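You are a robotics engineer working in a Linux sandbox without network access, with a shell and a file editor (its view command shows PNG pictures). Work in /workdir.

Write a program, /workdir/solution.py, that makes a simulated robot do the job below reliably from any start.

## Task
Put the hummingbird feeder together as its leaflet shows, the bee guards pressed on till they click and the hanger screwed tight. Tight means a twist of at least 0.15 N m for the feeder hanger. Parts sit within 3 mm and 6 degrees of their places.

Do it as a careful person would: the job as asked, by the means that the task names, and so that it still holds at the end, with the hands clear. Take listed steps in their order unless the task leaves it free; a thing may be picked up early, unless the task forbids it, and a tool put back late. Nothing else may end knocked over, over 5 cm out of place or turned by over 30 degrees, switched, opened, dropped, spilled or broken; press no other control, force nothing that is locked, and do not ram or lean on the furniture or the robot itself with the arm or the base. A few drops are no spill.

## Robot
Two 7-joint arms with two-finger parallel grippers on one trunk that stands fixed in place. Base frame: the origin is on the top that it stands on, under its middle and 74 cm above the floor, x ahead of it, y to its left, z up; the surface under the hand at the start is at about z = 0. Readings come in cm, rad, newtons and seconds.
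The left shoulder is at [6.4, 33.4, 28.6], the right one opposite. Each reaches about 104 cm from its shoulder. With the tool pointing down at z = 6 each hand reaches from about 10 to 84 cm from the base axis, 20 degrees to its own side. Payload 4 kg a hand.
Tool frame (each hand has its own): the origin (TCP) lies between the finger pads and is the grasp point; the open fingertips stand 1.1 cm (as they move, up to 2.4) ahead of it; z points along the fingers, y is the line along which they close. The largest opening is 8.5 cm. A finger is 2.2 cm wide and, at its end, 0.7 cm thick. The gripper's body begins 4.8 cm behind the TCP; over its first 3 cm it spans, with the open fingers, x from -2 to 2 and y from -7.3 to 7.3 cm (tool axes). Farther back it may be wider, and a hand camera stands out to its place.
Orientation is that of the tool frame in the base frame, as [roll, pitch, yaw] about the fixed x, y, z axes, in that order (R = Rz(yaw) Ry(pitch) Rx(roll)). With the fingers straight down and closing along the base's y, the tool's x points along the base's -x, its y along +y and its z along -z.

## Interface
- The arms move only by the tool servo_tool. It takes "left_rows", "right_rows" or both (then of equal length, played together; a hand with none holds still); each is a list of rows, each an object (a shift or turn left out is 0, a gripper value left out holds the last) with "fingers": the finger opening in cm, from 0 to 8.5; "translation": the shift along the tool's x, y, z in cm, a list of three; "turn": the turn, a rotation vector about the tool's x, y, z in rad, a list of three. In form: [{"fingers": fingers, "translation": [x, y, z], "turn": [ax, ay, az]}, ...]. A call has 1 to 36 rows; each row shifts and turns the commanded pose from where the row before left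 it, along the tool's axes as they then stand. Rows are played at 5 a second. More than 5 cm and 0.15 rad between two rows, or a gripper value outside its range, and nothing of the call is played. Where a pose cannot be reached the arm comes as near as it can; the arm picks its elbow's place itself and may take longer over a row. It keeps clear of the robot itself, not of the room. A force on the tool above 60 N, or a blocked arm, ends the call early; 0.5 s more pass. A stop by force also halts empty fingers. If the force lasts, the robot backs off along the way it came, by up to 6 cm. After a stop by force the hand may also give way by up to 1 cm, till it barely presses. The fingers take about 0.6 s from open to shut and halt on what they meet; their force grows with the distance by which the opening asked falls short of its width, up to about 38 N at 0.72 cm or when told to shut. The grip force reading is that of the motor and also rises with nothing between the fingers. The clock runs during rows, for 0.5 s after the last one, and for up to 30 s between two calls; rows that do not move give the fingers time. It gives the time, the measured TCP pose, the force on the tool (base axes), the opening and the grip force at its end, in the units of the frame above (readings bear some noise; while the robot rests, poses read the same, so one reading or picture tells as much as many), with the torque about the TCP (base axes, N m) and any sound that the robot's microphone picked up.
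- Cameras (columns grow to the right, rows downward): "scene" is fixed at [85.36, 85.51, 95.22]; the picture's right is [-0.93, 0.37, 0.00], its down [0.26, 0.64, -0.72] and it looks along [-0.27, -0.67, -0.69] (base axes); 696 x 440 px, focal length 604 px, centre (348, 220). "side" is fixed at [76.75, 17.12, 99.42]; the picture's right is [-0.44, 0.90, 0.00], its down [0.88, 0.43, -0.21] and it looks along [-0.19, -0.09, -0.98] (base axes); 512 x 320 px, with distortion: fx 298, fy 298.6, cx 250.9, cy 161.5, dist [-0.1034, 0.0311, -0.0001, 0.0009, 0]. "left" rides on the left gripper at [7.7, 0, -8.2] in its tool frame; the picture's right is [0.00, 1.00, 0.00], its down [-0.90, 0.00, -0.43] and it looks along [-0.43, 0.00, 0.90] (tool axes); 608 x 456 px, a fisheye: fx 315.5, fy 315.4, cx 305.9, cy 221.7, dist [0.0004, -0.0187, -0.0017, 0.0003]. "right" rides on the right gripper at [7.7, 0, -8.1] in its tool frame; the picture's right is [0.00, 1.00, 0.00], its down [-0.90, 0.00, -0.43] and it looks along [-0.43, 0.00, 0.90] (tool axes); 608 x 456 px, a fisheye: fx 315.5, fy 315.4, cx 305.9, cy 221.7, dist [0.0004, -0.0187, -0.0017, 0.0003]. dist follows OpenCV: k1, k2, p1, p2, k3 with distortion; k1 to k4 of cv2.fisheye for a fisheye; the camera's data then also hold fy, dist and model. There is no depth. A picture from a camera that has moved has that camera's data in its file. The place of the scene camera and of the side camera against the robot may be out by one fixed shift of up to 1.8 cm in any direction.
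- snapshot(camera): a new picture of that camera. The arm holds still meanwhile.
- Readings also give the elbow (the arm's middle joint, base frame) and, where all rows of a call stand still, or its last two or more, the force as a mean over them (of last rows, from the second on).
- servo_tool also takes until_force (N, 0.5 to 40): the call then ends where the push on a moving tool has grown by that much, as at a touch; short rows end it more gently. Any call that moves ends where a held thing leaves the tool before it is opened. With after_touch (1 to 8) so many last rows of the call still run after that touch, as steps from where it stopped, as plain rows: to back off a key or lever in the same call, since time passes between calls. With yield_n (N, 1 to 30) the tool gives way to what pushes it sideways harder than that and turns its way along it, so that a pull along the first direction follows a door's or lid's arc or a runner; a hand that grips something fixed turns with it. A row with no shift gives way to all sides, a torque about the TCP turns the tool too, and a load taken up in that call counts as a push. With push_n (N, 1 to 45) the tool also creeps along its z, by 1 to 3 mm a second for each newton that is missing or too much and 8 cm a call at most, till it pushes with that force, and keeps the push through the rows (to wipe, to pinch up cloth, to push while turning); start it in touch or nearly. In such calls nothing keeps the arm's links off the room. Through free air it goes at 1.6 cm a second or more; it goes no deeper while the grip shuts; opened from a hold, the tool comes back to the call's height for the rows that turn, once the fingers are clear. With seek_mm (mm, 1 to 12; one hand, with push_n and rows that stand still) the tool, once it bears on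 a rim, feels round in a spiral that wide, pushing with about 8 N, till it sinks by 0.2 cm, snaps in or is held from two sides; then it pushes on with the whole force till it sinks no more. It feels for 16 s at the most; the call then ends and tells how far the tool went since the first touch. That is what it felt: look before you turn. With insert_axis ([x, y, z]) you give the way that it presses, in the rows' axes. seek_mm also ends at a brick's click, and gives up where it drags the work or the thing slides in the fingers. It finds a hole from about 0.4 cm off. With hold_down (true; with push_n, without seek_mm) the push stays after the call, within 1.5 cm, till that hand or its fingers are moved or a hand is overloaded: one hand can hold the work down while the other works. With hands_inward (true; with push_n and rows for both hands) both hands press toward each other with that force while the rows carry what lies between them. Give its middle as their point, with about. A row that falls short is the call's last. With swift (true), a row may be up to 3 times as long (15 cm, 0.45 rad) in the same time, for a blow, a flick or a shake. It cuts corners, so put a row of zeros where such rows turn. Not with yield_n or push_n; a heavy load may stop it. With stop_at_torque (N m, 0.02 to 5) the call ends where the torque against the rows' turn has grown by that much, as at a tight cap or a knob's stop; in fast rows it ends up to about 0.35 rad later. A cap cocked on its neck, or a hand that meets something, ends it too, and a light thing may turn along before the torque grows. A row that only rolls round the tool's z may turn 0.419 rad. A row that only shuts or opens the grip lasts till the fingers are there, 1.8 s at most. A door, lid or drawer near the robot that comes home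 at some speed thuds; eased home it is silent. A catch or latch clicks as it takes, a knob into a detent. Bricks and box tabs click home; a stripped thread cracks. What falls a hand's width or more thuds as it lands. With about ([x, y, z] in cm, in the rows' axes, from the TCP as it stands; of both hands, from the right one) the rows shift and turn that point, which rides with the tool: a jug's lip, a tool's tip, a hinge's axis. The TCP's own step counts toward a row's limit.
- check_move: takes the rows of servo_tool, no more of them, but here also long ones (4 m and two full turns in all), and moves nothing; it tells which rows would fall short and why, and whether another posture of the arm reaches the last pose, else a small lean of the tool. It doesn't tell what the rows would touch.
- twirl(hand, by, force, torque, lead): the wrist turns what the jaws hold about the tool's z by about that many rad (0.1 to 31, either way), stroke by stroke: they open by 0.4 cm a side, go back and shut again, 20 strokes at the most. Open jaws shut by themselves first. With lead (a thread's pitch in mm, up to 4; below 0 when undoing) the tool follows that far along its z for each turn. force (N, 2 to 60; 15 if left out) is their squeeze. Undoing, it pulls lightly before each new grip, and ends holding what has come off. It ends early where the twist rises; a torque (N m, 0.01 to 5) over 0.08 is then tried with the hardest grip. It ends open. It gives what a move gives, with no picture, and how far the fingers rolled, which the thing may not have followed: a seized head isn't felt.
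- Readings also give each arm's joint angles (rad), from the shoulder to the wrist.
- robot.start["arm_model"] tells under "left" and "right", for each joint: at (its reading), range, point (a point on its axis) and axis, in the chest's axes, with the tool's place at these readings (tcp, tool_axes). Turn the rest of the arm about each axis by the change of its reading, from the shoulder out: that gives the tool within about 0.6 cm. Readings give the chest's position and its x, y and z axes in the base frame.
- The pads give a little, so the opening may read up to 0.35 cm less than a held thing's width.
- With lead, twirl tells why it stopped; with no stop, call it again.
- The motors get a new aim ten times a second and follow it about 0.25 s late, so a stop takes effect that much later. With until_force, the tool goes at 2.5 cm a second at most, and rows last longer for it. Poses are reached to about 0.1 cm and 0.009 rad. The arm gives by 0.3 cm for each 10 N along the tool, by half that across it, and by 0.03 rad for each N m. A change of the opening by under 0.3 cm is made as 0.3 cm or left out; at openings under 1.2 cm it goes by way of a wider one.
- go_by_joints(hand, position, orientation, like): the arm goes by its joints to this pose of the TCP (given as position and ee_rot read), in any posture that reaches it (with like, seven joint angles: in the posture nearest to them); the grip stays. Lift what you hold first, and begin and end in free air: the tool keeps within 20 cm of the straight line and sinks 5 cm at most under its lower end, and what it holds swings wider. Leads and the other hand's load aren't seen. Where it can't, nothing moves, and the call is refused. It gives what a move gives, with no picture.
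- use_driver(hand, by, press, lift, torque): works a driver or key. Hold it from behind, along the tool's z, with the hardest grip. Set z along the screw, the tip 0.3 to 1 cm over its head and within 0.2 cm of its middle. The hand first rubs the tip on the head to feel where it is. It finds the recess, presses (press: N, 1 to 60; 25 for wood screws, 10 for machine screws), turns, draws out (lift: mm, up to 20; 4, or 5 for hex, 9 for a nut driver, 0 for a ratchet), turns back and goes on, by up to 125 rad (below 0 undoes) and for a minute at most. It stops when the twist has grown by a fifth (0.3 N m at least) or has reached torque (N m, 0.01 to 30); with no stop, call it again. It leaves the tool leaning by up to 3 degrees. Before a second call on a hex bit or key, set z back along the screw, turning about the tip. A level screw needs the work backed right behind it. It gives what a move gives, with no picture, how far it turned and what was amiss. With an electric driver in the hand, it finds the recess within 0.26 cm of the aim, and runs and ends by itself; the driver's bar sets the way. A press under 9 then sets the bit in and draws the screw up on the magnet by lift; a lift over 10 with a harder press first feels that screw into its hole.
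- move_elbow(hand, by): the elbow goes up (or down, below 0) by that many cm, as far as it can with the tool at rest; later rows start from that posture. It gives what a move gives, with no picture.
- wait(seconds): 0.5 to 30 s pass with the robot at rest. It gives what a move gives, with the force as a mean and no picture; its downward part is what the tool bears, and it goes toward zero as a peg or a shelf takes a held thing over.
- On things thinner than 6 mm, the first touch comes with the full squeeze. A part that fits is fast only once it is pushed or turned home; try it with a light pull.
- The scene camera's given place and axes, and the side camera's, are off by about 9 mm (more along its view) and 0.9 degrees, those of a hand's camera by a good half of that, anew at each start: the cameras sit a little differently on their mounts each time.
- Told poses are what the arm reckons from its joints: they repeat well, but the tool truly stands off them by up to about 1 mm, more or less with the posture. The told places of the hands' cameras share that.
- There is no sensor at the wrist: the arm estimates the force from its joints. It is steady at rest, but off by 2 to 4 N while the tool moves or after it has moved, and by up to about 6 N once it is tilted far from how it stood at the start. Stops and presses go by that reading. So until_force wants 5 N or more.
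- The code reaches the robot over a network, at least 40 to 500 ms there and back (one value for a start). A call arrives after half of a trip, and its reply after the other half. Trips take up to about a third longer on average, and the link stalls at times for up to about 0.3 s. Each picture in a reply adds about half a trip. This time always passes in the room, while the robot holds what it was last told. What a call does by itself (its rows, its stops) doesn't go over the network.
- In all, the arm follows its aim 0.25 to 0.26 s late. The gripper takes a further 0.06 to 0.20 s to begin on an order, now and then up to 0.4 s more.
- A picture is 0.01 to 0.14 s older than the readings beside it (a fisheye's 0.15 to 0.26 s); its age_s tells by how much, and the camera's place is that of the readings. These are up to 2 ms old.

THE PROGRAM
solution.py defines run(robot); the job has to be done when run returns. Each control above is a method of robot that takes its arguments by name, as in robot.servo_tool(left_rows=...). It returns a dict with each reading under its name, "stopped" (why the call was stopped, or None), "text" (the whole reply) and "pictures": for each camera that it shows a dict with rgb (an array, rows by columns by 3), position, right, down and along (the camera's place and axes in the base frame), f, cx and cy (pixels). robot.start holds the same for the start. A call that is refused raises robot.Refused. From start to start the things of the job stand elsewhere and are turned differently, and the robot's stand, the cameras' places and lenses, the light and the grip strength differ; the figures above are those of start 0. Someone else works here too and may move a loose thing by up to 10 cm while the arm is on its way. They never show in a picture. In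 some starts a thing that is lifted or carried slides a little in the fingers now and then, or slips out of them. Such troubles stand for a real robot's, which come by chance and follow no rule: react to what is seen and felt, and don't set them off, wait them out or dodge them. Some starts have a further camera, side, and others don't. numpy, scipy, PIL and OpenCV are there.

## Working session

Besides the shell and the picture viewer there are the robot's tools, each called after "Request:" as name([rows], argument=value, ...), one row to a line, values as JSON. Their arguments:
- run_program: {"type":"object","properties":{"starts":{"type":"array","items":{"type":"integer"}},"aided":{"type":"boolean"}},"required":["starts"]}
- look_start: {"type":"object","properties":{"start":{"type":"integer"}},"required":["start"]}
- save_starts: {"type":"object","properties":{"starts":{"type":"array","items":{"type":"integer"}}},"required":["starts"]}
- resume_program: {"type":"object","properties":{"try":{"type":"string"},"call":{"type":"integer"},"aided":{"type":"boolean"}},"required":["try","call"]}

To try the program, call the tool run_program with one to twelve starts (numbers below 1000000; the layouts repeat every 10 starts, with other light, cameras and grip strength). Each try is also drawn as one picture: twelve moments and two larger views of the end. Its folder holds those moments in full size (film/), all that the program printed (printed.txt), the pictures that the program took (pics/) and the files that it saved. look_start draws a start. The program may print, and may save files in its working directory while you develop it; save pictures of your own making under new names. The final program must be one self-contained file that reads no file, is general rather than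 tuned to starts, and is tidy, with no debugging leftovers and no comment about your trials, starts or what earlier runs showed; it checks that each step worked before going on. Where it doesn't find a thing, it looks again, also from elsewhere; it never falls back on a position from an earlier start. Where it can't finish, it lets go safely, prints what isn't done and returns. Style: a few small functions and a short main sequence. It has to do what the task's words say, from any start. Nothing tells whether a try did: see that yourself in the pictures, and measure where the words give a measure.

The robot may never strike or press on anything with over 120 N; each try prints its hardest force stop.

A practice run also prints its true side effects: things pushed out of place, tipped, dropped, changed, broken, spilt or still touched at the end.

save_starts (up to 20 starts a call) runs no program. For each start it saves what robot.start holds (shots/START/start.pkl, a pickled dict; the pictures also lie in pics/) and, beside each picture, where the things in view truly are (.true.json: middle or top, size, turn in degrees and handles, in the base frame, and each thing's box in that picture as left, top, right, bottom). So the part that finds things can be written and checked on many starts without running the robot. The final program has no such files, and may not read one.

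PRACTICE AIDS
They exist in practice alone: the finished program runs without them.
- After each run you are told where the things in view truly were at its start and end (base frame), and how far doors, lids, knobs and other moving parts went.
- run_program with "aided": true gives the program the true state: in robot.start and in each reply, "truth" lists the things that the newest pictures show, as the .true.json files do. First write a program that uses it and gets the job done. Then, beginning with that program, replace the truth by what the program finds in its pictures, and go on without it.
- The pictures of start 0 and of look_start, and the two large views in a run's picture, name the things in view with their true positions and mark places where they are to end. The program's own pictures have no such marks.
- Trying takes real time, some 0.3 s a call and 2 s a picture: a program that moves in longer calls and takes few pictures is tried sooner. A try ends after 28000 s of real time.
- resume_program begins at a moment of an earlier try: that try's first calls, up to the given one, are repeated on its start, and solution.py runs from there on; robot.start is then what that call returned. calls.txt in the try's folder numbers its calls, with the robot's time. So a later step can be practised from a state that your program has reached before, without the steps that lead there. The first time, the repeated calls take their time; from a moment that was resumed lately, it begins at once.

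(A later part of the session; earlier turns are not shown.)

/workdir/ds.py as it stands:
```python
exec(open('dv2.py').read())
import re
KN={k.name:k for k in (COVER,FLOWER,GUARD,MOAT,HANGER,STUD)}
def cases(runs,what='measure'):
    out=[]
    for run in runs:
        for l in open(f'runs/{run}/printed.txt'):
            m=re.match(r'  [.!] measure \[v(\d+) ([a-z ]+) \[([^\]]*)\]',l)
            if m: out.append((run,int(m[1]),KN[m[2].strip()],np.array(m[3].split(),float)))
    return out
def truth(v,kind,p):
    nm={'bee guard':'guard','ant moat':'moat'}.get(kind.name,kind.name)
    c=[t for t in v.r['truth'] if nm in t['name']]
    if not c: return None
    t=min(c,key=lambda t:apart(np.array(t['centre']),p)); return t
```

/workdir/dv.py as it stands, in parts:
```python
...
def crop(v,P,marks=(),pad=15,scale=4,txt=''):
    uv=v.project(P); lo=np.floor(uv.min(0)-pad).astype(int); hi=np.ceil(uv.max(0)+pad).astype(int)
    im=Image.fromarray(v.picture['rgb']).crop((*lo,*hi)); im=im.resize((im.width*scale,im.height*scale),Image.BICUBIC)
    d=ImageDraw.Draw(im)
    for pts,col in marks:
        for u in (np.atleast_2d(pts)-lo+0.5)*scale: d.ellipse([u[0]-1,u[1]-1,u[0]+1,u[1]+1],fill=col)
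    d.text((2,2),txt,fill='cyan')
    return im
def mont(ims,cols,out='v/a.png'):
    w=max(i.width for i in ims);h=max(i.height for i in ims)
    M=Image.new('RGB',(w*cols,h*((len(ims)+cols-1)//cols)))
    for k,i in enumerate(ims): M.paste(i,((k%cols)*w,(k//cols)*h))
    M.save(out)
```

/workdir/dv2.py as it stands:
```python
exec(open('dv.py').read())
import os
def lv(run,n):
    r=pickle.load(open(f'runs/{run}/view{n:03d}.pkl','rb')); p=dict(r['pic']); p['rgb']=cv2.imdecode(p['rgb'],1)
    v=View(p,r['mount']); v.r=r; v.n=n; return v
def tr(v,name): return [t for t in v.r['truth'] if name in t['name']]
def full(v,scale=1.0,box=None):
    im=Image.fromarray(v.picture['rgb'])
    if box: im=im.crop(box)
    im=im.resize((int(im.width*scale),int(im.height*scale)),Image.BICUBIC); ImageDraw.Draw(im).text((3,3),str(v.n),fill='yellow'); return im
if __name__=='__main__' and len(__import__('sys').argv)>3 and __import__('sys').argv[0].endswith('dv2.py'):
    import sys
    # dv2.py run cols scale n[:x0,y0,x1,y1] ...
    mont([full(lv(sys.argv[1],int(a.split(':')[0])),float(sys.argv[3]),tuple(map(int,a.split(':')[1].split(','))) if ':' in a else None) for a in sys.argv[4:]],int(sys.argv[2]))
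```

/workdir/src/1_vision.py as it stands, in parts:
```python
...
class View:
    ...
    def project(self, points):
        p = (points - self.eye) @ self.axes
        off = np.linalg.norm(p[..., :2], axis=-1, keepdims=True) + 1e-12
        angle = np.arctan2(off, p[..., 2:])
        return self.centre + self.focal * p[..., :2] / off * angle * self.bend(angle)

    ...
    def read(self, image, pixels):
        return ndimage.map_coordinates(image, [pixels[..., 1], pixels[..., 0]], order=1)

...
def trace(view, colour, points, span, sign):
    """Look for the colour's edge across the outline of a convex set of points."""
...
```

Request:
run_program(starts=[11,14,10,12,13,16], aided=true)

```text
start 11: the program ran to its end; ended at 795 s after 628 calls; force stops 0; side effects: none; picture: runs/016_start11/film.png
truly, at the start (base frame, cm): nectar basin middle [41.9, -7.2, 3.4], turned 82.0 degrees; feeder cover middle [45.3, -33.4, 1.5], turned 91.0 degrees; feeder flower middle [56.2, -1.2, 0.5], turned 89.0 degrees; feeder flower middle [59.0, 8.7, 0.5], turned 125.0 degrees; feeder flower middle [51.5, 8.4, 0.5], turned 107.0 degrees; feeder flower middle [45.4, 6.5, 0.5], turned 171.0 degrees; ant moat middle [46.2, 30.1, 0.9], turned 97.0 degrees; bee guard middle [34.3, 5.5, 0.8], turned 127.0 degrees; bee guard middle [48.4, 21.7, 0.8], turned 91.0 degrees; bee guard middle [39.2, 3.6, 0.8], turned 81.0 degrees; bee guard middle [35.9, 15.6, 0.8], turned 86.0 degrees; feeder hanger middle [36.9, 22.0, 5.3], turned 124.0 degrees; feeder leaflet middle [18.5, -3.2, 13.3], turned 94.0 degrees
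truly, at the end (base frame, cm): nectar basin middle [42.1, -7.4, 3.4], turned 87.0 degrees; feeder cover middle [42.1, -7.5, 4.3], turned 98.0 degrees; feeder flower middle [46.2, -10.6, 4.5], turned 97.0 degrees; feeder flower middle [39.0, -11.6, 4.5], turned 99.0 degrees; feeder flower middle [38.0, -4.3, 4.5], turned 93.0 degrees; feeder flower middle [45.1, -3.3, 4.5], turned 172.0 degrees; ant moat middle [42.1, -7.4, 6.0], turned 103.0 degrees; bee guard middle [39.0, -11.6, 5.5], turned 132.0 degrees; bee guard middle [45.2, -3.3, 5.5], turned 121.0 degrees; bee guard middle [46.2, -10.6, 5.5], turned 90.0 degrees; bee guard middle [37.9, -4.3, 5.5], turned 91.0 degrees; feeder hanger middle [42.1, -7.4, 10.9], turned 124.0 degrees; feeder leaflet middle [18.5, -3.2, 13.3], turned 94.0 degrees; pulp cup middle [32.0, -56.2, 3.5], turned 90.0 degrees; juice cup middle [34.5, -66.8, 3.5], turned 90.0 degrees; juicer auger middle [15.5, -55.8, 3.5], turned 90.0 degrees
] T [-0.23  0.41  0.09] w 3.59  
    > 767.6 l [42.17 -7.44 16.4 ] F [-0.1  1.3 -0.5] T [-0.18  0.26 -0.01] w 3.59  
    > 768.4 l [42.17 -7.47 16.29] F [-0.2  0.4  0.1] T [-0.08  0.24  0.1 ] w 3.59  
    > 769.6 l [42.19 -7.47 16.28] F [ 1.5 -0.2 -0.3] T [-0.1   0.28  0.13] w 0.41  
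    > 770.6 l [42.17 -7.44 16.27] F [ 1.2 -3.1 24. ] T [0.1  0.39 0.1 ] w 0.41  
    > 773.7 l [42.18 -7.34 16.21] F [ 4.   1.3 23. ] T [0.08 0.62 0.11] w 0.41  
    > 774.7 l [42.2  -7.51 16.26] F [ 1.   1.1 -0.4] T [-0.14  0.22  0.07] w 0.41  
  . twist [L 3.15 0.30 1.50] -> False yaw -1.60 [42.2  -7.51 16.26]
    > 775.9 l [42.2  -7.51 16.25] F [ 1.3  0.6 -0.3] T [-0.01  0.35  0.07] w 3.59  
    > 779.1 l [42.18 -7.56 16.29] F [-0.4  0.  -0.1] T [ 0.01  0.14 -0.03] w 3.59  
    > 779.9 l [42.1  -7.52 16.35] F [ 1.4  0.2 -1.4] T [-0.01  0.43  0.04] w 3.59  
    > 781.0 l [42.16 -7.5  16.36] F [ 2.9 -0.2 -0.1] T [0.08 0.41 0.07] w 0.41  
    > 782.0 l [42.14 -7.46 16.34] F [ 3.  -2.  24.1] T [0.03 0.5  0.05] w 0.41  
    > 785.8 l [42.   -7.4  16.29] F [-0.9  0.7  0.8] T [0.07 0.2  0.  ] w 0.41 stopped in row 10 (left hand): the torque grew by the amount asked; the commanded pose is now the measured one 
  . twist [L 3.14 0.30 1.50] -> True yaw -0.98 [42.   -7.4  16.29]
    > 786.8 l [42.03 -7.42 16.26] F [-1.5  1.8 21.3] T [ 0.07  0.29 -0.01] w 0.41  
    > 787.7 l [42.02 -7.39 16.27] F [-0.4  1.5  1.2] T [-0.05  0.17  0.01] w 0.41 stopped in row 2 (left hand): the torque grew by the amount asked; the commanded pose is now the measured one 
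  . twist [L 0.35 0.05 1.50] -> True yaw -0.98 [42.02 -7.39 16.27]
    > 788.9 l [42.02 -7.39 16.27] F [ 0.2  0.7 -0.4] T [-0.06  0.06  0.07] w 3.59  
    > 789.9 l [42.04 -7.4  21.38] F [ 0.1  0.2 -0.4] T [0.13 0.08 0.05] w 3.59  
== 789.9 check_all [F]
  . inspect [L F] -> v123 [42.02 -7.56  2.8 ] spoke 8.0 share 0.96 TRUE [42.1, -7.5] z2.8 yaw 98.0 tilt 0
  . seated v123 bee guard True score 0.92 off 0.07  TRUE [45.2, -3.3] z4.7 yaw 121.0 tilt 0
  . seated v123 bee guard True score 0.92 off 0.09  TRUE [37.9, -4.3] z4.7 yaw 91.0 tilt 0
  . seated v123 bee guard True score 0.94 off 0.09  TRUE [39.0, -11.6] z4.7 yaw 132.0 tilt 0
  . seated v123 bee guard True score 0.95 off 0.07  TRUE [46.2, -10.6] z4.7 yaw 90.0 tilt 0
  . inspect [L F] -> v124 [42.03 -7.54  2.8 ] spoke 8.0 share 0.96 TRUE [42.1, -7.5] z2.8 yaw 98.0 tilt 0
  . seated v124 hanger True score 0.76 off 0.23  TRUE [42.1, -7.4] z5.6 yaw 124.0 tilt 0
The feeder is put together.

start 14: the program ran to its end; ended at 666 s after 507 calls; force stops 0; side effects: none; picture: runs/016_start14/film.png
truly, at the start (base frame, cm): nectar basin middle [45.6, -4.7, 3.4], turned 98.0 degrees; feeder cover middle [47.5, -29.9, 1.5], turned 62.0 degrees; feeder flower middle [59.6, 7.7, 0.5], turned 115.0 degrees; feeder flower middle [59.1, 14.5, 0.5], turned 116.0 degrees; feeder flower middle [50.2, 8.6, 0.5], turned 130.0 degrees; feeder flower middle [48.6, 15.9, 0.5], turned 126.0 degrees; ant moat middle [55.4, 27.4, 0.9], turned 122.0 degrees; bee guard middle [42.8, 6.4, 0.8], turned 78.0 degrees; bee guard middle [39.7, 12.6, 0.8], turned 109.0 degrees; bee guard middle [31.8, 9.8, 0.8], turned 117.0 degrees; bee guard middle [36.0, 9.9, 0.8], turned 75.0 degrees; feeder hanger middle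 [32.6, 21.3, 5.3], turned 90.0 degrees; feeder leaflet middle [17.3, 4.8, 13.3], turned 86.0 degrees
truly, at the end (base frame, cm): nectar basin middle [45.6, -4.5, 3.4], turned 100.0 degrees; feeder cover middle [45.7, -4.5, 4.3], turned 65.0 degrees; feeder flower middle [47.4, -9.4, 4.5], turned 137.0 degrees; feeder flower middle [40.9, -6.3, 4.5], turned 137.0 degrees; feeder flower middle [50.6, -2.7, 4.5], turned 136.0 degrees; feeder flower middle [44.0, 0.3, 4.5], turned 140.0 degrees; ant moat middle [45.7, -4.6, 6.0], turned 127.0 degrees; bee guard middle [50.6, -2.7, 5.5], turned 70.0 degrees; bee guard middle [40.8, -6.3, 5.5], turned 112.0 degrees; bee guard middle [47.5, -9.4, 5.5], turned 119.0 degrees; bee guard middle [43.9, 0.4, 5.5], turned 75.0 degrees; feeder hanger middle [45.6, -4.5, 10.9], turned 88.0 degrees; feeder leaflet middle [17.3, 4.8, 13.3], turned 86.0 degrees; pulp cup middle [32.0, -56.2, 3.5], turned 90.0 degrees; juice cup middle [34.5, -66.8, 3.5], turned 90.0 degrees; juicer auger middle [15.5, -55.8, 3.5], turned 90.0 degrees
[-0.1  0.6  1.5] T [-0.15  0.04 -0.05] w 3.6  
    > 635.7 l [45.73 -4.64 16.37] F [0.2 0.2 1.7] T [-0.05  0.05 -0.02] w 3.6  
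    > 636.5 l [45.66 -4.62 16.22] F [0.4 1.4 1.6] T [-0.2   0.15  0.02] w 3.6  
    > 637.8 l [45.69 -4.6  16.28] F [1.5 1.2 2.6] T [-0.3   0.08 -0.06] w 0.4  
    > 638.9 l [45.67 -4.57 16.28] F [ 3.7 -2.1 17.9] T [-0.08  0.17 -0.07] w 0.4  
    > 642.5 l [45.72 -4.36 16.24] F [ 1.7  2.8 17.7] T [-0.06  0.36 -0.2 ] w 0.4  
    > 643.6 l [45.65 -4.56 16.26] F [-0.6  1.5  2.6] T [ 0.08  0.13 -0.17] w 0.4  
  . twist [L 3.14 0.30 1.05] -> False yaw -1.60 [45.65 -4.56 16.26]
    > 644.8 l [45.64 -4.53 16.25] F [-0.5  0.2  1.1] T [ 0.    0.17 -0.19] w 3.6  
    > 648.0 l [45.64 -4.63 16.34] F [-1.6  1.   2.3] T [-0.29 -0.03 -0.07] w 3.6  
    > 648.8 l [45.66 -4.59 16.31] F [-1.7  0.9  2.5] T [-0.27 -0.06 -0.04] w 3.6  
    > 650.1 l [45.66 -4.52 16.31] F [-2.4  0.6  2.5] T [-0.17 -0.04 -0.07] w 0.4  
    > 651.1 l [45.64 -4.5  16.3 ] F [-1.4 -1.  18.2] T [ 0.02  0.09 -0.06] w 0.4  
    > 654.7 l [45.67 -4.69 16.24] F [-0.7  0.7  2.8] T [-0.17  0.08 -0.04] w 0.4 stopped in row 11 (left hand): the torque grew by the amount asked; the commanded pose is now the measured one 
  . twist [L 3.15 0.30 1.05] -> True yaw -1.59 [45.67 -4.69 16.24]
    > 655.7 l [45.65 -4.68 16.23] F [ 1.1  0.2 17.8] T [ 0.05  0.24 -0.04] w 0.4  
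    > 656.7 l [45.59 -4.64 16.24] F [-0.1  1.5  3.1] T [ 0.    0.26 -0.06] w 0.4 stopped in row 2 (left hand): the torque grew by the amount asked; the commanded pose is now the measured one 
  . twist [L 0.35 0.05 1.05] -> True yaw -1.61 [45.59 -4.64 16.24]
    > 658.0 l [45.7  -4.7  16.23] F [-0.2  0.4  2.1] T [-0.03  0.07 -0.03] w 3.6  
    > 659.2 l [45.6  -4.65 21.4 ] F [-0.9  0.3  1.2] T [-0.13 -0.03 -0.2 ] w 3.6  
== 659.2 check_all [F]
  . inspect [L F] -> v97 [45.67 -4.45  2.8 ] spoke -24.8 share 0.97 TRUE [45.7, -4.5] z2.8 yaw 65.0 tilt 0
  . seated v97 bee guard True score 0.97 off 0.00  TRUE [50.6, -2.7] z4.7 yaw 70.0 tilt 0
  . seated v97 bee guard True score 0.92 off 0.09  TRUE [43.9, 0.4] z4.7 yaw 75.0 tilt 0
  . seated v97 bee guard True score 0.75 off 0.00  TRUE [40.8, -6.3] z4.7 yaw 112.0 tilt 0
  . seated v97 bee guard True score 0.92 off 0.08  TRUE [47.5, -9.4] z4.7 yaw 119.0 tilt 0
  . inspect [L F] -> v98 [45.65 -4.45  2.8 ] spoke -24.8 share 0.99 TRUE [45.7, -4.5] z2.8 yaw 65.0 tilt 0
  . seated v98 hanger True score 0.73 off 0.17  TRUE [45.6, -4.5] z5.6 yaw 88.0 tilt 0
The feeder is put together.

start 10: the program ran to its end; ended at 954 s after 566 calls; force stops 0; side effects: none; picture: runs/016_start10/film.png
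truly, at the start (base frame, cm): nectar basin middle [48.4, -3.8, 3.4], turned 78.0 degrees; feeder cover middle [52.0, -30.0, 1.5], turned 67.0 degrees; feeder flower middle [61.4, 9.2, 0.5], turned 98.0 degrees; feeder flower middle [54.7, 10.4, 0.5], turned 92.0 degrees; feeder flower middle [47.1, 9.4, 0.5], turned 144.0 degrees; feeder flower middle [48.3, 19.5, 0.5], turned 160.0 degrees; ant moat middle [57.2, 28.9, 0.9], turned 92.0 degrees; bee guard middle [37.3, 3.4, 0.8], turned 86.0 degrees; bee guard middle [39.9, 22.0, 0.8], turned 94.0 degrees; bee guard middle [35.8, 13.3, 0.8], turned 87.0 degrees; bee guard middle [39.1, 14.6, 0.8], turned 77.0 degrees; feeder hanger middle [40.1, 28.3, 5.3], turned 86.0 degrees; feeder leaflet middle [21.2, 2.6, 13.3], turned 96.0 degrees
truly, at the end (base frame, cm): nectar basin middle [48.5, -3.7, 3.4], turned 78.0 degrees; feeder cover middle [48.5, -3.8, 4.3], turned 67.0 degrees; feeder flower middle [50.5, -8.6, 4.5], turned 65.0 degrees; feeder flower middle [43.7, -5.7, 4.5], turned 67.0 degrees; feeder flower middle [46.6, 1.1, 4.5], turned 141.0 degrees; feeder flower middle [53.3, -1.8, 4.5], turned 139.0 degrees; ant moat middle [57.2, 29.2, 0.9], turned 91.0 degrees; bee guard middle [43.7, -5.7, 5.5], turned 86.0 degrees; bee guard middle [53.3, -1.8, 5.5], turned 95.0 degrees; bee guard middle [50.5, -8.6, 5.5], turned 87.0 degrees; bee guard middle [46.6, 1.1, 5.5], turned 78.0 degrees; feeder hanger middle [40.1, 28.3, 5.3], turned 86.0 degrees; feeder leaflet middle [21.2, 2.6, 13.3], turned 96.0 degrees; pulp cup middle [32.0, -56.2, 3.5], turned 90.0 degrees; juice cup middle [34.5, -66.8, 3.5], turned 90.0 degrees; juicer auger middle [15.5, -55.8, 3.5], turned 90.0 degrees
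[[v104 v105 v106] bee guard 0.00] -> [] 
  . agree [[v104 v105 v106] ant moat 0.00] -> [[57.49 29.2   0.  ]] 
  . agree [[v104 v105 v106] hanger 0.00] -> [[40.1  28.58 -0.  ]] 
  . measure [v107 ant moat [57.41 29.06  0.  ]] -> [[57.4  29.08  0.  ] 0.00] share 0.76 TRUE [57.5, 29.1] z0.0 yaw 92.0 tilt 0
  . best_grip [ant moat [57.4  29.08  0.  ] 0.00 [arr arr]] -> [0.00 0.00] 
  . measure [v108 ant moat [57.4  29.08  0.  ]] -> [[57.39 29.1   0.  ] 0.00] share 0.99 TRUE [57.5, 29.1] z0.0 yaw 92.0 tilt 0
  . measure [v109 ant moat [57.39 29.1   0.  ]] -> [[57.39 29.04  0.  ] 0.00] share 0.57 TRUE [57.5, 29.1] z0.0 yaw 92.0 tilt 0
  . check_hold [L v109 0.35] -> None off [-0.01  0.    2.66] turn 0.00 w 4.81
  ! measure [v110 ant moat [43.43 -3.72  8.13]] the ant moat is not where it was
  ! check_hold [L v110 0.20] the ant moat is not where it was
put_all: the ant moat is not where it was
  . after let_go v111 []
  . inspect [L F] -> v112 [48.46 -3.71  2.8 ] spoke -23.0 share 1.00 TRUE [48.5, -3.8] z2.8 yaw 67.0 tilt 0
  . seated v112 ant moat False score 0.00 off 0.87 
  . agree [[v113 v114 v115] flower 0.00] -> [] 
  . agree [[v113 v114 v115] bee guard 0.00] -> [] 
  . agree [[v113 v114 v115] ant moat 0.00] -> [[57.26 29.17  0.  ]] 
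  . agree [[v113 v114 v115] hanger 0.00] -> [[39.94 28.67 -0.  ]] 
  . measure [v116 ant moat [57.26 29.1   0.  ]] -> [[57.25 29.14  0.  ] 0.00] share 0.76 TRUE [57.3, 29.1] z0.0 yaw 91.0 tilt 0
  . best_grip [ant moat [57.25 29.14  0.  ] 0.00 [arr arr]] -> [0.00 0.00] 
  . measure [v117 ant moat [57.25 29.14  0.  ]] -> [[57.26 29.1   0.  ] 0.00] share 0.97 TRUE [57.3, 29.1] z0.0 yaw 91.0 tilt 0
  . measure [v118 ant moat [57.26 29.09 -0.  ]] -> [[57.27 29.14 -0.  ] 0.00] share 0.78 TRUE [57.3, 29.1] z0.0 yaw 91.0 tilt 0
  . check_hold [L v118 0.35] -> None off [-0.01 -0.01  2.65] turn 0.00 w 4.81
put_all: the left hand does not reach there
  . after let_go v119 []
  ! inspect [L F] the left hand does not reach there
put_all: the left hand does not reach there
  . after let_go v120 []
  ! inspect [L F] the left hand does not reach there
put_all: the left hand does not reach there
  . after let_go v121 []
  ! inspect [L F] the left hand does not reach there
put_all: the left hand does not reach there
  . after let_go v122 []
  ! inspect [L F] the left hand does not reach there
put_all: the left hand does not reach there
  . after let_go v123 []
Not done: ant moat on the stud; hanger on the stud; hanger screwed tight; last check

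start 12: the program ran to its end; ended at 737 s after 587 calls; force stops 0; side effects: none; picture: runs/016_start12/film.png
truly, at the start (base frame, cm): nectar basin middle [45.4, -2.8, 3.4], turned 98.0 degrees; feeder cover middle [43.0, -29.5, 1.5], turned 79.0 degrees; feeder flower middle [61.0, 1.0, 0.5], turned 63.0 degrees; feeder flower middle [58.5, 12.7, 0.5], turned 137.0 degrees; feeder flower middle [50.7, 10.9, 0.5], turned 113.0 degrees; feeder flower middle [47.3, 17.8, 0.5], turned 154.0 degrees; ant moat middle [59.1, 26.4, 0.9], turned 81.0 degrees; bee guard middle [44.9, 8.5, 0.8], turned 119.0 degrees; bee guard middle [41.0, 16.0, 0.8], turned 112.0 degrees; bee guard middle [37.7, 12.2, 0.8], turned 95.0 degrees; bee guard middle [35.2, 20.0, 0.8], turned 109.0 degrees; feeder hanger middle [42.8, 30.3, 5.3], turned 112.0 degrees; pulp cup middle [32.0, -56.2, 3.5], turned 90.0 degrees; feeder leaflet middle [22.3, 6.4, 13.3], turned 90.0 degrees; juice cup middle [34.5, -66.8, 3.5], turned 90.0 degrees
truly, at the end (base frame, cm): nectar basin middle [45.6, -2.9, 3.4], turned 88.0 degrees; feeder cover middle [45.7, -3.0, 4.3], turned 71.0 degrees; feeder flower middle [41.0, -5.2, 4.5], turned 70.0 degrees; feeder flower middle [43.4, 1.7, 4.5], turned 144.0 degrees; feeder flower middle [50.4, -0.7, 4.5], turned 75.0 degrees; feeder flower middle [47.9, -7.6, 4.5], turned 146.0 degrees; ant moat middle [45.5, -2.9, 6.0], turned 74.0 degrees; bee guard middle [50.3, -0.7, 5.5], turned 112.0 degrees; bee guard middle [43.4, 1.7, 5.5], turned 104.0 degrees; bee guard middle [41.0, -5.2, 5.5], turned 88.0 degrees; bee guard middle [47.9, -7.6, 5.5], turned 101.0 degrees; feeder hanger middle [45.6, -2.9, 10.9], turned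 109.0 degrees; feeder leaflet middle [22.3, 6.4, 13.3], turned 90.0 degrees; pulp cup middle [32.0, -56.2, 3.5], turned 90.0 degrees; juice cup middle [34.5, -66.8, 3.5], turned 90.0 degrees; juicer auger middle [15.5, -55.8, 3.5], turned 90.0 degrees
.89 16.25] F [ 2.4  0.9 19.2] T [ 0.19  0.24 -0.11] w 0.4  
    > 710.0 l [45.56 -2.97 16.27] F [1.2 1.  2.5] T [ 0.17  0.03 -0.1 ] w 0.4  
  . twist [L 0.35 0.05 1.05] -> False yaw 0.89 [45.56 -2.97 16.27]
    > 710.7 l [45.57 -2.97 16.28] F [1.  1.  2.4] T [ 0.16  0.05 -0.1 ] w 0.4  
    > 711.7 l [45.55 -2.93 16.26] F [ 1.9 -0.8 25.3] T [ 0.37  0.32 -0.1 ] w 0.4  
    > 715.3 l [45.5  -2.92 16.18] F [ 0.   2.6 22.8] T [-0.24  0.07 -0.01] w 0.4  
    > 716.3 l [45.54 -3.03 16.22] F [0.3 0.6 0.7] T [-0.35  0.25 -0.09] w 0.4  
  . twist [L 2.49 0.30 1.50] -> False yaw -1.60 [45.54 -3.03 16.22]
    > 717.5 l [45.59 -2.92 16.22] F [-0.7  0.  -1.1] T [ 0.   -0.15 -0.08] w 3.6  
    > 720.2 l [45.52 -3.02 16.26] F [1.4 0.3 2.2] T [0.07 0.11 0.01] w 3.6  
    > 721.0 l [45.68 -3.01 16.35] F [ 0.4 -0.5  0.5] T [ 0.14 -0.02 -0.07] w 3.6  
    > 722.2 l [45.67 -3.01 16.33] F [-1.6  1.2  0.5] T [-0.05 -0.18 -0.08] w 0.4  
    > 723.1 l [45.6  -2.93 16.29] F [ 2.5 -3.9 23.8] T [ 0.47  0.3  -0.09] w 0.4  
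    > 726.1 l [45.58 -2.93 16.18] F [-1.5  1.3  1.2] T [ 0.03 -0.14 -0.18] w 0.4 stopped in row 10 (left hand): the torque grew by the amount asked; the commanded pose is now the measured one 
  . twist [L 3.14 0.30 1.50] -> True yaw -1.06 [45.58 -2.93 16.18]
    > 727.1 l [45.57 -2.92 16.16] F [-0.6  2.7 23.8] T [ 0.1   0.04 -0.2 ] w 0.4  
    > 729.5 l [45.54 -2.91 16.16] F [-1.3  1.5  3.5] T [-0.05  0.01 -0.11] w 0.4 stopped in row 5 (left hand): the torque grew by the amount asked; the commanded pose is now the measured one 
  . twist [L 0.35 0.05 1.50] -> True yaw -1.24 [45.54 -2.91 16.16]
    > 730.6 l [45.58 -2.93 16.16] F [-0.5 -0.9  1.6] T [ 0.19 -0.19 -0.04] w 3.6  
    > 731.6 l [45.49 -2.95 21.34] F [-0.7  0.   1. ] T [ 0.05 -0.06 -0.18] w 3.6  
== 731.6 check_all [F]
  . inspect [L F] -> v113 [45.52 -2.96  2.8 ] spoke -19.2 share 0.93 TRUE [45.7, -3.0] z2.8 yaw 71.0 tilt 0
  . seated v113 bee guard True score 0.97 off 0.08  TRUE [50.3, -0.7] z4.7 yaw 112.0 tilt 0
  . seated v113 bee guard True score 0.92 off 0.09  TRUE [43.4, 1.7] z4.7 yaw 104.0 tilt 0
  . seated v113 bee guard True score 0.80 off 0.10  TRUE [41.0, -5.2] z4.7 yaw 88.0 tilt 0
  . seated v113 bee guard True score 0.97 off 0.08  TRUE [47.9, -7.6] z4.7 yaw 101.0 tilt 0
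  . inspect [L F] -> v114 [45.53 -2.97  2.8 ] spoke -19.2 share 0.99 TRUE [45.7, -3.0] z2.8 yaw 71.0 tilt 0
  . seated v114 hanger True score 0.76 off 0.24  TRUE [45.6, -2.9] z5.6 yaw 109.0 tilt 0
The feeder is put together.

start 13: the program ran to its end; ended at 673 s after 506 calls; force stops 0; side effects: none; picture: runs/016_start13/film.png
truly, at the start (base frame, cm): nectar basin middle [46.9, -4.2, 3.4], turned 98.0 degrees; feeder cover middle [50.9, -29.5, 1.5], turned 99.0 degrees; feeder flower middle [59.1, 5.9, 0.5], turned 99.0 degrees; feeder flower middle [64.8, 12.3, 0.5], turned 110.0 degrees; feeder flower middle [48.2, 9.6, 0.5], turned 134.0 degrees; feeder flower middle [54.9, 13.0, 0.5], turned 121.0 degrees; ant moat middle [48.7, 25.1, 0.9], turned 123.0 degrees; bee guard middle [53.3, 7.3, 0.8], turned 70.0 degrees; bee guard middle [40.5, 14.9, 0.8], turned 109.0 degrees; bee guard middle [35.4, 14.2, 0.8], turned 123.0 degrees; bee guard middle [35.5, 6.7, 0.8], turned 73.0 degrees; feeder hanger middle [34.6, 27.6, 5.3], turned 90.0 degrees; feeder leaflet middle [21.3, -2.1, 13.3], turned 91.0 degrees
truly, at the end (base frame, cm): nectar basin middle [46.7, -3.9, 3.4], turned 95.0 degrees; feeder cover middle [46.6, -3.8, 4.3], turned 96.0 degrees; feeder flower middle [43.4, -7.8, 4.5], turned 98.0 degrees; feeder flower middle [50.6, -7.1, 4.5], turned 95.0 degrees; feeder flower middle [49.9, 0.2, 4.5], turned 97.0 degrees; feeder flower middle [42.6, -0.5, 4.5], turned 94.0 degrees; ant moat middle [46.6, -3.9, 6.0], turned 119.0 degrees; bee guard middle [43.4, -7.9, 5.5], turned 68.0 degrees; bee guard middle [49.9, 0.2, 5.5], turned 105.0 degrees; bee guard middle [50.7, -7.1, 5.5], turned 119.0 degrees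; bee guard middle [42.6, -0.6, 5.5], turned 70.0 degrees; feeder hanger middle [46.7, -3.9, 10.9], turned 76.0 degrees; feeder leaflet middle [21.3, -2.1, 13.3], turned 91.0 degrees; pulp cup middle [32.0, -56.2, 3.5], turned 90.0 degrees; juice cup middle [34.5, -66.8, 3.5], turned 90.0 degrees; juicer auger middle [15.5, -55.8, 3.5], turned 90.0 degrees
.1] T [-0.23 -0.13  0.  ] w 3.59  
    > 644.8 l [46.78 -3.91 16.3 ] F [-1.1  1.1 -1.4] T [-0.07 -0.11  0.18] w 3.59  
    > 645.6 l [46.8  -3.92 16.37] F [-0.6  1.1 -1.2] T [-0.15 -0.02  0.13] w 3.59  
    > 646.9 l [46.75 -3.92 16.37] F [-1.2  1.3 -1.4] T [-0.21 -0.05  0.08] w 0.39  
    > 647.9 l [46.71 -3.89 16.38] F [ 0.7 -1.9 14.1] T [0.04 0.06 0.12] w 0.39  
    > 651.0 l [46.74 -3.87 16.29] F [ 1.1  1.6 14. ] T [0.01 0.16 0.21] w 0.39  
    > 652.8 l [46.73 -3.86 16.36] F [-0.6  0.9 -0.2] T [-0.07 -0.14 -0.02] w 0.39  
  . twist [L 3.14 0.30 1.05] -> False yaw -1.59 [46.73 -3.86 16.36]
    > 654.0 l [46.79 -3.94 16.45] F [-0.7  0.9  0. ] T [-0.07 -0.13  0.  ] w 3.59  
    > 657.0 l [46.79 -3.97 16.46] F [-0.8  1.2 -0.6] T [-0.11 -0.06  0.08] w 3.59  
    > 657.8 l [46.81 -3.93 16.31] F [-0.8  1.5 -0.9] T [-0.15 -0.11  0.05] w 3.59  
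    > 659.1 l [46.79 -3.92 16.28] F [-0.3  1.9 -0.6] T [-0.25 -0.01  0.07] w 0.39  
    > 660.2 l [46.77 -3.9  16.27] F [ 1.7 -0.5 15.7] T [-0.08 -0.06  0.09] w 0.39  
    > 661.3 l [46.77 -3.91 16.28] F [-0.6  1.4 -0.9] T [-0.18 -0.06  0.02] w 0.39 stopped in row 2 (left hand): the torque grew by the amount asked; the commanded pose is now the measured one 
  . twist [L 3.14 0.30 1.05] -> True yaw 1.43 [46.77 -3.91 16.28]
    > 662.3 l [46.76 -3.85 16.28] F [ 0.8 -1.8 15.4] T [ 0.05 -0.06  0.2 ] w 0.39  
    > 663.7 l [46.7  -3.71 16.27] F [-2.2  2.1  0.7] T [-0.15 -0.15  0.11] w 0.39 stopped in row 3 (left hand): the torque grew by the amount asked; the commanded pose is now the measured one 
  . twist [L 0.35 0.05 1.05] -> True yaw 1.33 [46.7  -3.71 16.27]
    > 665.7 l [46.72 -3.72 16.18] F [-1.   1.2 -0.6] T [-0.03 -0.22  0.11] w 3.59  
    > 666.8 l [46.7  -3.75 21.43] F [ 0.   1.3 -0.1] T [-0.18  0.03 -0.01] w 3.59  
== 666.8 check_all [F]
  . inspect [L F] -> v97 [46.46 -3.81  2.8 ] spoke 6.2 share 1.00 TRUE [46.6, -3.8] z2.8 yaw 96.0 tilt 0
  . seated v97 bee guard True score 0.97 off 0.08  TRUE [49.9, 0.2] z4.7 yaw 105.0 tilt 0
  . seated v97 bee guard True score 0.83 off 0.09  TRUE [42.6, -0.6] z4.7 yaw 70.0 tilt 0
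  . seated v97 bee guard True score 0.96 off 0.09  TRUE [43.4, -7.9] z4.7 yaw 68.0 tilt 0
  . seated v97 bee guard True score 0.98 off 0.08  TRUE [50.7, -7.1] z4.7 yaw 119.0 tilt 0
  . inspect [L F] -> v98 [46.47 -3.81  2.8 ] spoke 6.2 share 1.00 TRUE [46.6, -3.8] z2.8 yaw 96.0 tilt 0
  . seated v98 hanger True score 0.77 off 0.24  TRUE [46.7, -3.9] z5.6 yaw 76.0 tilt 0
The feeder is put together.

start 16: the program ran to its end; ended at 872 s after 536 calls; force stops 0; side effects: none; picture: runs/016_start16/film.png
truly, at the start (base frame, cm): nectar basin middle [45.7, -3.2, 3.4], turned 90.0 degrees; feeder cover middle [50.3, -31.0, 1.5], turned 124.0 degrees; feeder flower middle [64.8, 1.4, 0.5], turned 115.0 degrees; feeder flower middle [63.5, 18.3, 0.5], turned 111.0 degrees; feeder flower middle [56.0, 11.6, 0.5], turned 131.0 degrees; feeder flower middle [54.4, 20.5, 0.5], turned 141.0 degrees; ant moat middle [47.9, 28.4, 0.9], turned 81.0 degrees; bee guard middle [34.3, 3.7, 0.8], turned 66.0 degrees; bee guard middle [43.2, 19.2, 0.8], turned 118.0 degrees; bee guard middle [35.9, 10.5, 0.8], turned 82.0 degrees; bee guard middle [47.2, 11.4, 0.8], turned 58.0 degrees; feeder hanger middle [40.8, 25.7, 5.3], turned 77.0 degrees; feeder leaflet middle [16.2, 3.8, 13.3], turned 88.0 degrees
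truly, at the end (base frame, cm): nectar basin middle [45.8, -2.7, 3.4], turned 92.0 degrees; feeder cover middle [45.7, -2.7, 4.3], turned 126.0 degrees; feeder flower middle [50.9, -3.4, 4.5], turned 125.0 degrees; feeder flower middle [44.9, -7.8, 4.5], turned 124.0 degrees; feeder flower middle [40.6, -1.8, 4.5], turned 125.0 degrees; feeder flower middle [46.6, 2.5, 4.5], turned 127.0 degrees; ant moat middle [45.8, -2.7, 6.0], turned 82.0 degrees; bee guard middle [50.9, -3.5, 5.5], turned 68.0 degrees; bee guard middle [44.9, -7.8, 5.5], turned 120.0 degrees; bee guard middle [40.6, -1.8, 5.5], turned 84.0 degrees; bee guard middle [46.6, 2.5, 5.5], turned 61.0 degrees; feeder hanger middle [45.8, -2.7, 10.9], turned 51.0 degrees; feeder leaflet middle [16.2, 3.8, 13.3], turned 88.0 degrees; pulp cup middle [32.0, -56.2, 3.5], turned 90.0 degrees; juice cup middle [34.5, -66.8, 3.5], turned 90.0 degrees; juicer auger middle [15.5, -55.8, 3.5], turned 90.0 degrees
22 -0.11 -0.02] w 3.61  
    > 838.2 l [45.87 -3.12 16.38] F [-0.5  0.4 -0.9] T [-0.05 -0.07  0.02] w 3.61  
    > 839.3 l [45.72 -3.03 16.32] F [-0.7 -1.7  0.2] T [ 0.27 -0.08  0.06] w 3.61  
    > 840.8 l [45.74 -3.03 16.29] F [ 0.  -1.6 -0.2] T [ 0.23 -0.01  0.04] w 0.39  
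    > 842.2 l [45.73 -3.01 16.28] F [-0.4 -2.8 15.6] T [0.52 0.02 0.05] w 0.39  
    > 846.3 l [45.69 -3.25 16.24] F [-0.9 -2.1 14.2] T [-0.2  -0.06  0.08] w 0.39  
    > 847.7 l [45.83 -3.02 16.28] F [-2.  -0.1 -1.1] T [-0.13 -0.29  0.05] w 0.39  
  . twist [L 3.14 0.30 1.05] -> False yaw -1.60 [45.83 -3.02 16.28]
    > 849.0 l [45.74 -3.06 16.34] F [-1.  -0.4 -0.2] T [ 0.13 -0.18  0.01] w 3.61  
    > 852.2 l [45.78 -3.11 16.37] F [-2.1  0.8  0.3] T [-0.08 -0.33  0.05] w 3.61  
    > 853.4 l [45.81 -3.05 16.34] F [-0.4  0.9  0.6] T [-0.14 -0.08  0.12] w 3.61  
    > 854.9 l [45.78 -3.04 16.32] F [-1.1  0.7  0.6] T [-0.08  0.01  0.07] w 0.39  
    > 856.2 l [45.77 -3.02 16.31] F [-0.4 -1.7 17.5] T [0.1  0.12 0.09] w 0.39  
    > 857.9 l [45.6  -2.98 16.29] F [-1.   2.2  0.8] T [-0.17  0.16  0.06] w 0.39 stopped in row 4 (left hand): the torque grew by the amount asked; the commanded pose is now the measured one 
  . twist [L 3.15 0.30 1.05] -> True yaw 0.90 [45.6  -2.98 16.29]
    > 859.2 l [45.63 -2.96 16.27] F [-0.4  0.9 17. ] T [-0.04  0.13  0.05] w 0.39  
    > 860.6 l [45.6  -2.9  16.27] F [-0.9  1.6  0.5] T [ 0.09 -0.01 -0.06] w 0.39 stopped in row 2 (left hand): the torque grew by the amount asked; the commanded pose is now the measured one 
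  . twist [L 0.35 0.05 1.05] -> True yaw 0.89 [45.6  -2.9  16.27]
    > 862.1 l [45.6  -2.95 16.26] F [-1.3  1.5 -0.4] T [-0.22 -0.17 -0.06] w 3.61  
    > 863.4 l [45.63 -2.95 21.39] F [ 0.2  0.3 -1.3] T [-0.06  0.14  0.01] w 3.61  
== 863.4 check_all [F]
  . inspect [L F] -> v104 [45.7  -2.68  2.8 ] spoke 36.0 share 1.00 TRUE [45.7, -2.7] z2.8 yaw 126.0 tilt 0
  . seated v104 bee guard True score 0.89 off 0.08  TRUE [46.6, 2.5] z4.7 yaw 61.0 tilt 0
  . seated v104 bee guard True score 0.56 off 0.09  TRUE [40.6, -1.8] z4.7 yaw 84.0 tilt 0
  . seated v104 bee guard True score 0.93 off 0.00  TRUE [44.9, -7.8] z4.7 yaw 120.0 tilt 0
  . seated v104 bee guard True score 0.98 off 0.07  TRUE [50.9, -3.5] z4.7 yaw 68.0 tilt 0
  . inspect [L F] -> v105 [45.7  -2.67  2.8 ] spoke 36.0 share 0.99 TRUE [45.7, -2.7] z2.8 yaw 126.0 tilt 0
  . seated v105 hanger True score 0.73 off 0.16  TRUE [45.8, -2.7] z5.6 yaw 51.0 tilt 0
The feeder is put together.
```

```bash
cd /workdir; for s in 10 11 12 13 14 16; do echo "--- $s"; grep -n -E "^  !|^[a-z_]+:|BA|after let_go" runs/016_start$s/printed.txt | cut -c1-170; done
```

```text
--- 10
5:  BA [0.106, 0.429, 0.712, 0.002, -0.006, 0.004, 52.039, -30.057, 0.019, 1.174] [0.2 0.2 0.4 0.5 0.3 0.3 0.1 0.3 0.2 0.4 0.4 0.1 0.  0.3 0.2 0.4 0.1 0.3 0.3]
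6:  BA [0.104, 0.427, 0.713, 0.002, -0.006, 0.004, 52.04, -30.058, 0.017, 1.174] [0.2 0.2 0.4 0.5 0.3 0.3 0.1 0.3 0.2 0.5 0.4 0.1 0.  0.3 0.2 0.4 0.1 0.3 0.3]
27:  BA [0.207, -0.166, 0.626, 0.014, 0.004, -0.002, 48.489, -3.544, 2.872, 1.176] [0.3 0.2 0.4 0.3 0.1 0.3 0.1 0.2 0.2 0.4 0.2 0.1 0.1 0.3 0.2 0.2 0.1 0.1 0.2]
28:  BA [0.206, -0.166, 0.631, 0.015, 0.004, -0.002, 48.489, -3.544, 2.865, 1.176] [0.3 0.2 0.4 0.3 0.1 0.4 0.1 0.1 0.1 0.4 0.2 0.1 0.1 0.3 0.2 0.2 0.1 0.1 0.2]
83:  ! measure [v46 flower [61.42  9.21 -0.  ]] the flower is not where it was
84:put_all: the flower is not where it was
85:  . after let_go v47 []
236:  ! measure [v92 ant moat [43.49 -3.68  8.  ]] the ant moat is not where it was
237:  ! check_hold [L v92 0.20] the ant moat is not where it was
238:put_all: the ant moat is not where it was
239:  . after let_go v93 []
251:  ! measure [v101 ant moat [43.4  -3.71  7.97]] the ant moat is not where it was
252:  ! check_hold [L v101 0.20] the ant moat is not where it was
253:put_all: the ant moat is not where it was
254:  . after let_go v102 []
266:  ! measure [v110 ant moat [43.43 -3.72  8.13]] the ant moat is not where it was
267:  ! check_hold [L v110 0.20] the ant moat is not where it was
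268:put_all: the ant moat is not where it was
269:  . after let_go v111 []
281:put_all: the left hand does not reach there
282:  . after let_go v119 []
283:  ! inspect [L F] the left hand does not reach there
284:put_all: the left hand does not reach there
285:  . after let_go v120 []
286:  ! inspect [L F] the left hand does not reach there
287:put_all: the left hand does not reach there
288:  . after let_go v121 []
289:  ! inspect [L F] the left hand does not reach there
290:put_all: the left hand does not reach there
291:  . after let_go v122 []
292:  ! inspect [L F] the left hand does not reach there
293:put_all: the left hand does not reach there
294:  . after let_go v123 []
--- 11
5:  BA [-0.279, -0.157, 0.341, -0.006, 0.009, 0.01, 45.256, -33.502, -0.131, 0.014] [0.1 0.4 0.2 0.3 0.2 0.6 0.4 0.3 0.7 0.5 0.2 0.4 0.3 0.1 0.5 0.3 0.3 0.1 0.4 0.3]
6:  BA [-0.275, -0.158, 0.344, -0.006, 0.008, 0.01, 45.254, -33.504, -0.129, 0.014] [0.1 0.4 0.2 0.3 0.1 0.6 0.5 0.3 0.8 0.5 0.2 0.4 0.2 0.1 0.5 0.3 0.3 0.1 0.3 0.3]
27:  BA [-0.025, -0.276, 0.926, 0.007, -0.006, 0.006, 42.056, -7.408, 2.869, 0.019] [0.2 0.2 0.2 0.3 0.1 0.3 0.1 0.  0.2 0.  0.2 0.1 0.3 0.2 0.1 0.2 0.2 0.1 0.5 0.4]
28:  BA [-0.022, -0.277, 0.923, 0.006, -0.006, 0.005, 42.056, -7.408, 2.874, 0.02] [0.2 0.2 0.2 0.3 0.1 0.3 0.1 0.1 0.2 0.  0.2 0.1 0.3 0.2 0.1 0.2 0.2 0.1 0.5 0.4]
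73:  ! check_hold [L v43 0.20] the flower has shifted in the fingers
74:put_all: the flower has shifted in the fingers
75:  . after let_go v44 []
104:  ! measure [v57 flower [ 42.12 -12.26   7.94]] the flower is not where it was
105:  ! check_hold [L v57 0.20] the flower is not where it was
106:put_all: the flower is not where it was
107:  . after let_go v58 []
255:  ! measure [v102 ant moat [46.23 29.95  0.  ]] the ant moat is not where it was
256:  ! check_hold [L v102 0.35] the ant moat is not where it was
257:put_all: the ant moat is not where it was
258:  . after let_go v103 []
--- 12
5:  BA [-0.213, 0.203, 1.093, 0.004, -0.002, 0.002, 42.98, -29.483, -0.131, 1.374] [0.5 0.4 0.2 0.3 0.3 0.3 0.4 0.2 0.4 0.2 0.1 0.3 0.4 0.3 0.3 0.3 0.3 0.1 0.2]
6:  BA [-0.212, 0.196, 1.104, 0.004, -0.002, 0.002, 42.981, -29.484, -0.142, 1.374] [0.5 0.4 0.2 0.3 0.3 0.3 0.5 0.1 0.5 0.2 0.1 0.3 0.4 0.2 0.3 0.3 0.3 0.1 0.2]
27:  BA [0.655, 0.058, -0.399, -0.0, 0.005, 0.008, 45.442, -2.878, 2.759, 1.37] [0.1 0.1 0.2 0.3 0.3 0.3 0.2 0.1 0.5 0.2 0.1 0.3 0.1 0.4 0.1 0.2 0.1 0.2 0.  0.3]
28:  BA [0.653, 0.06, -0.395, -0.0, 0.005, 0.008, 45.442, -2.879, 2.756, 1.37] [0.1 0.1 0.2 0.3 0.2 0.2 0.2 0.1 0.5 0.2 0.1 0.3 0.1 0.4 0.1 0.2 0.1 0.2 0.1 0.3]
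41:  ! measure [v31 flower [47.23 17.78 -0.  ]] the flower is not where it was
42:put_all: the flower is not where it was
43:  . after let_go v32 []
88:  ! check_hold [L v50 0.20] the flower has shifted in the fingers
89:put_all: the flower has shifted in the fingers
90:  . after let_go v51 []
--- 13
5:  BA [0.17, -0.613, -0.141, 0.003, -0.007, 0.005, 50.859, -29.52, -0.075, 0.157] [0.5 0.1 0.2 0.2 0.1 0.  0.2 0.  0.3 0.1 0.2 0.1 0.2 0.3 0.2 0.  0.2 0.  0.  0.2]
6:  BA [0.172, -0.612, -0.142, 0.003, -0.007, 0.005, 50.859, -29.521, -0.075, 0.157] [0.5 0.1 0.2 0.2 0.1 0.  0.2 0.  0.3 0.1 0.2 0.1 0.2 0.3 0.2 0.  0.2 0.  0.  0.2]
27:  BA [0.671, -0.056, -0.07, 0.004, 0.004, 0.006, 46.793, -4.059, 2.818, 0.166] [0.2 0.  0.1 0.  0.  0.1 0.2 0.2 0.5 0.1 0.1 0.1 0.2 0.1 0.2 0.1 0.2 0.2 0.1]
28:  BA [0.67, -0.058, -0.066, 0.004, 0.004, 0.006, 46.793, -4.06, 2.815, 0.166] [0.2 0.  0.1 0.  0.  0.1 0.2 0.2 0.5 0.1 0.1 0.1 0.2 0.1 0.2 0.1 0.1 0.1 0.1]
--- 14
5:  BA [0.034, -0.218, -0.67, -0.005, -0.007, -0.01, 47.502, -29.858, -0.015, 1.081] [0.1 0.7 0.3 0.3 0.1 0.1 0.3 0.1 0.2 0.8 0.1 0.4 0.2 0.2 0.2 0.1 0.2 0.  0.1]
6:  BA [0.018, -0.22, -0.678, -0.005, -0.006, -0.01, 47.502, -29.857, -0.017, 1.081] [0.2 0.6 0.2 0.3 0.1 0.1 0.4 0.1 0.3 1.  0.2 0.4 0.2 0.1 0.1 0.1 0.2 0.1 0.1]
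27:  BA [-0.112, -0.137, -0.715, -0.001, 0.005, 0.001, 45.671, -4.662, 2.86, 1.094] [0.1 0.1 0.5 0.1 0.2 0.1 0.3 0.2 0.2 0.1 0.3 0.2 0.1 0.2 0.3 0.2 0.2 0.2 0.1]
28:  BA [-0.11, -0.131, -0.718, -0.001, 0.005, 0.001, 45.671, -4.662, 2.863, 1.094] [0.2 0.1 0.5 0.1 0.1 0.1 0.3 0.2 0.2 0.1 0.3 0.2 0.1 0.2 0.3 0.2 0.2 0.2 0.1]
--- 16
5:  BA [-0.173, -0.177, -0.371, 0.005, 0.008, -0.003, 50.38, -30.989, -0.003, 0.602] [0.3 0.6 0.7 0.4 0.3 0.1 0.2 0.1 0.4 0.2 0.  0.1 0.4 0.1 0.1 0.1 0.3 0.1 0.3]
6:  BA [-0.177, -0.183, -0.369, 0.004, 0.008, -0.003, 50.38, -30.989, -0.007, 0.602] [0.3 0.6 0.8 0.4 0.2 0.1 0.1 0.1 0.4 0.2 0.  0.1 0.4 0.1 0.1 0.1 0.3 0.  0.3]
27:  BA [-0.07, 0.315, 0.82, -0.009, -0.002, -0.003, 45.81, -3.118, 2.866, 0.574] [0.3 0.2 0.3 0.5 0.3 0.2 0.1 0.2 0.3 0.3 0.2 0.2 0.1 0.3 0.2 0.3 0.1 0.2 0.3 0.3]
28:  BA [-0.067, 0.315, 0.821, -0.009, -0.002, -0.003, 45.811, -3.118, 2.866, 0.574] [0.3 0.3 0.3 0.5 0.3 0.2 0.1 0.2 0.3 0.3 0.2 0.1 0.1 0.3 0.2 0.4 0.1 0.2 0.3 0.3]
70:  ! measure [v41 flower [63.54 18.19 -0.  ]] the flower is not where it was
71:put_all: the flower is not where it was
72:  . after let_go v42 []
```

```bash
cd /workdir && python3 - <<'E'
exec(open('ds.py').read())
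ims=[]
for run,n in [('016_start10',91),('016_start10',92),('016_start11',102),('016_start11',42),('016_start11',43),('016_start11',57),('016_start12',49),('016_start12',50)]:
    v=lv(run,n); ld_=v.r['load']; kind=KN[ld_[0]]; p=v.r['tcp']+v.r['R']@ld_[1]
    t=truth(v,kind,p); print(run,n,kind.name,p,t['centre'],t['foot_top_z'],t['tilt'],t['yaw'],v.r['width'],v.r['lean'],v.r['yaw'])
    shape=kind.shape if kind.hole is None else kind.hole
    rim,nr,edge=trace(v,kind.colour,shape+p,3,1 if kind.hole is None else -1)
    box=np.array([[231,200],[381,350]])
    im=Image.fromarray(v.picture['rgb']).crop((231,190,381,350)).resize((300,320),Image.BICUBIC); d=ImageDraw.Draw(im)
    for pts,c in ((v.project(rim),'red'),(edge,'cyan')):
        for u in (pts-[231,190]+.5)*2: d.point(tuple(u),fill=c)
    d.text((2,2),f'{run[-2:]} {n}',fill='yellow'); ims.append(im)
mont(ims,4)
E
grep -n "" runs/016_start10/calls.txt | sed -n 505,540p | cut -c1-220
```

```text
016_start10 91 ant moat [57.109 28.933  0.   ] [57.2, 29.0, 0.9] [0.0, 1.7] 0 92.0 4.81 0.0 0.0
016_start10 92 ant moat [43.488 -3.678  8.   ] [43.6, -3.8, 8.9] [8.0, 9.7] 0 92.0 4.81 0.0 0.0
016_start11 102 ant moat [46.232 29.952  0.   ] [46.2, 30.0, 0.9] [0.0, 1.7] 0 97.0 4.77 0.0 0.0
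016_start11 42 flower [56.193 -1.389  0.   ] [56.2, -1.2, 0.6] [0.1, 1.2] 0 89.0 3.4 0.0 0.29741551894930507
016_start11 43 flower [ 34.729 -12.383   7.961] [34.9, -12.2, 9.0] [8.5, 9.5] 0 91.0 3.4 0.0 0.335324535099472
016_start11 57 flower [ 42.122 -12.258   7.94 ] [42.2, -12.1, 8.9] [8.3, 9.4] 0 92.0 3.4 0.0 0.3439860718615426
016_start12 49 flower [60.857  1.05  -0.   ] [61.0, 1.0, 0.5] [0.0, 1.1] 0 63.0 3.46 0.0 -0.16022173052961186
016_start12 50 flower [37.143 -6.319  8.07 ] [37.2, -6.3, 8.9] [8.4, 9.5] 0 80.0 3.38 0.0 0.13984232225588322
505:505 856.6 s snapshot
506:506 858.7 s servo_tool
507:507 860.2 s wait
508:508 860.7 s snapshot
509:509 863.1 s servo_tool
510:510 864.6 s wait
511:511 865.0 s snapshot
512:512 868.7 s servo_tool
513:513 870.1 s wait
514:514 870.6 s snapshot
515:515 872.1 s servo_tool
516:516 876.1 s servo_tool
517:517 877.6 s wait
518:518 878.0 s snapshot
519:519 881.6 s servo_tool
520:520 883.4 s servo_tool
521:521 884.8 s wait
522:522 885.3 s snapshot
523:523 888.1 s servo_tool
524:524 891.4 s servo_tool
525:525 892.5 s servo_tool
526:526 893.7 s servo_tool
527:527 895.2 s wait
528:528 896.4 s servo_tool
529:529 899.4 s servo_tool
530:530 906.1 s servo_tool
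531:531 907.7 s servo_tool
532:532 910.6 s servo_tool
533:533 912.0 s wait
534:534 912.6 s snapshot
535:535 916.0 s servo_tool
536:536 917.9 s servo_tool
537:537 919.0 s servo_tool
538:538 920.5 s wait
539:539 921.6 s servo_tool
540:540 922.7 s servo_tool
```

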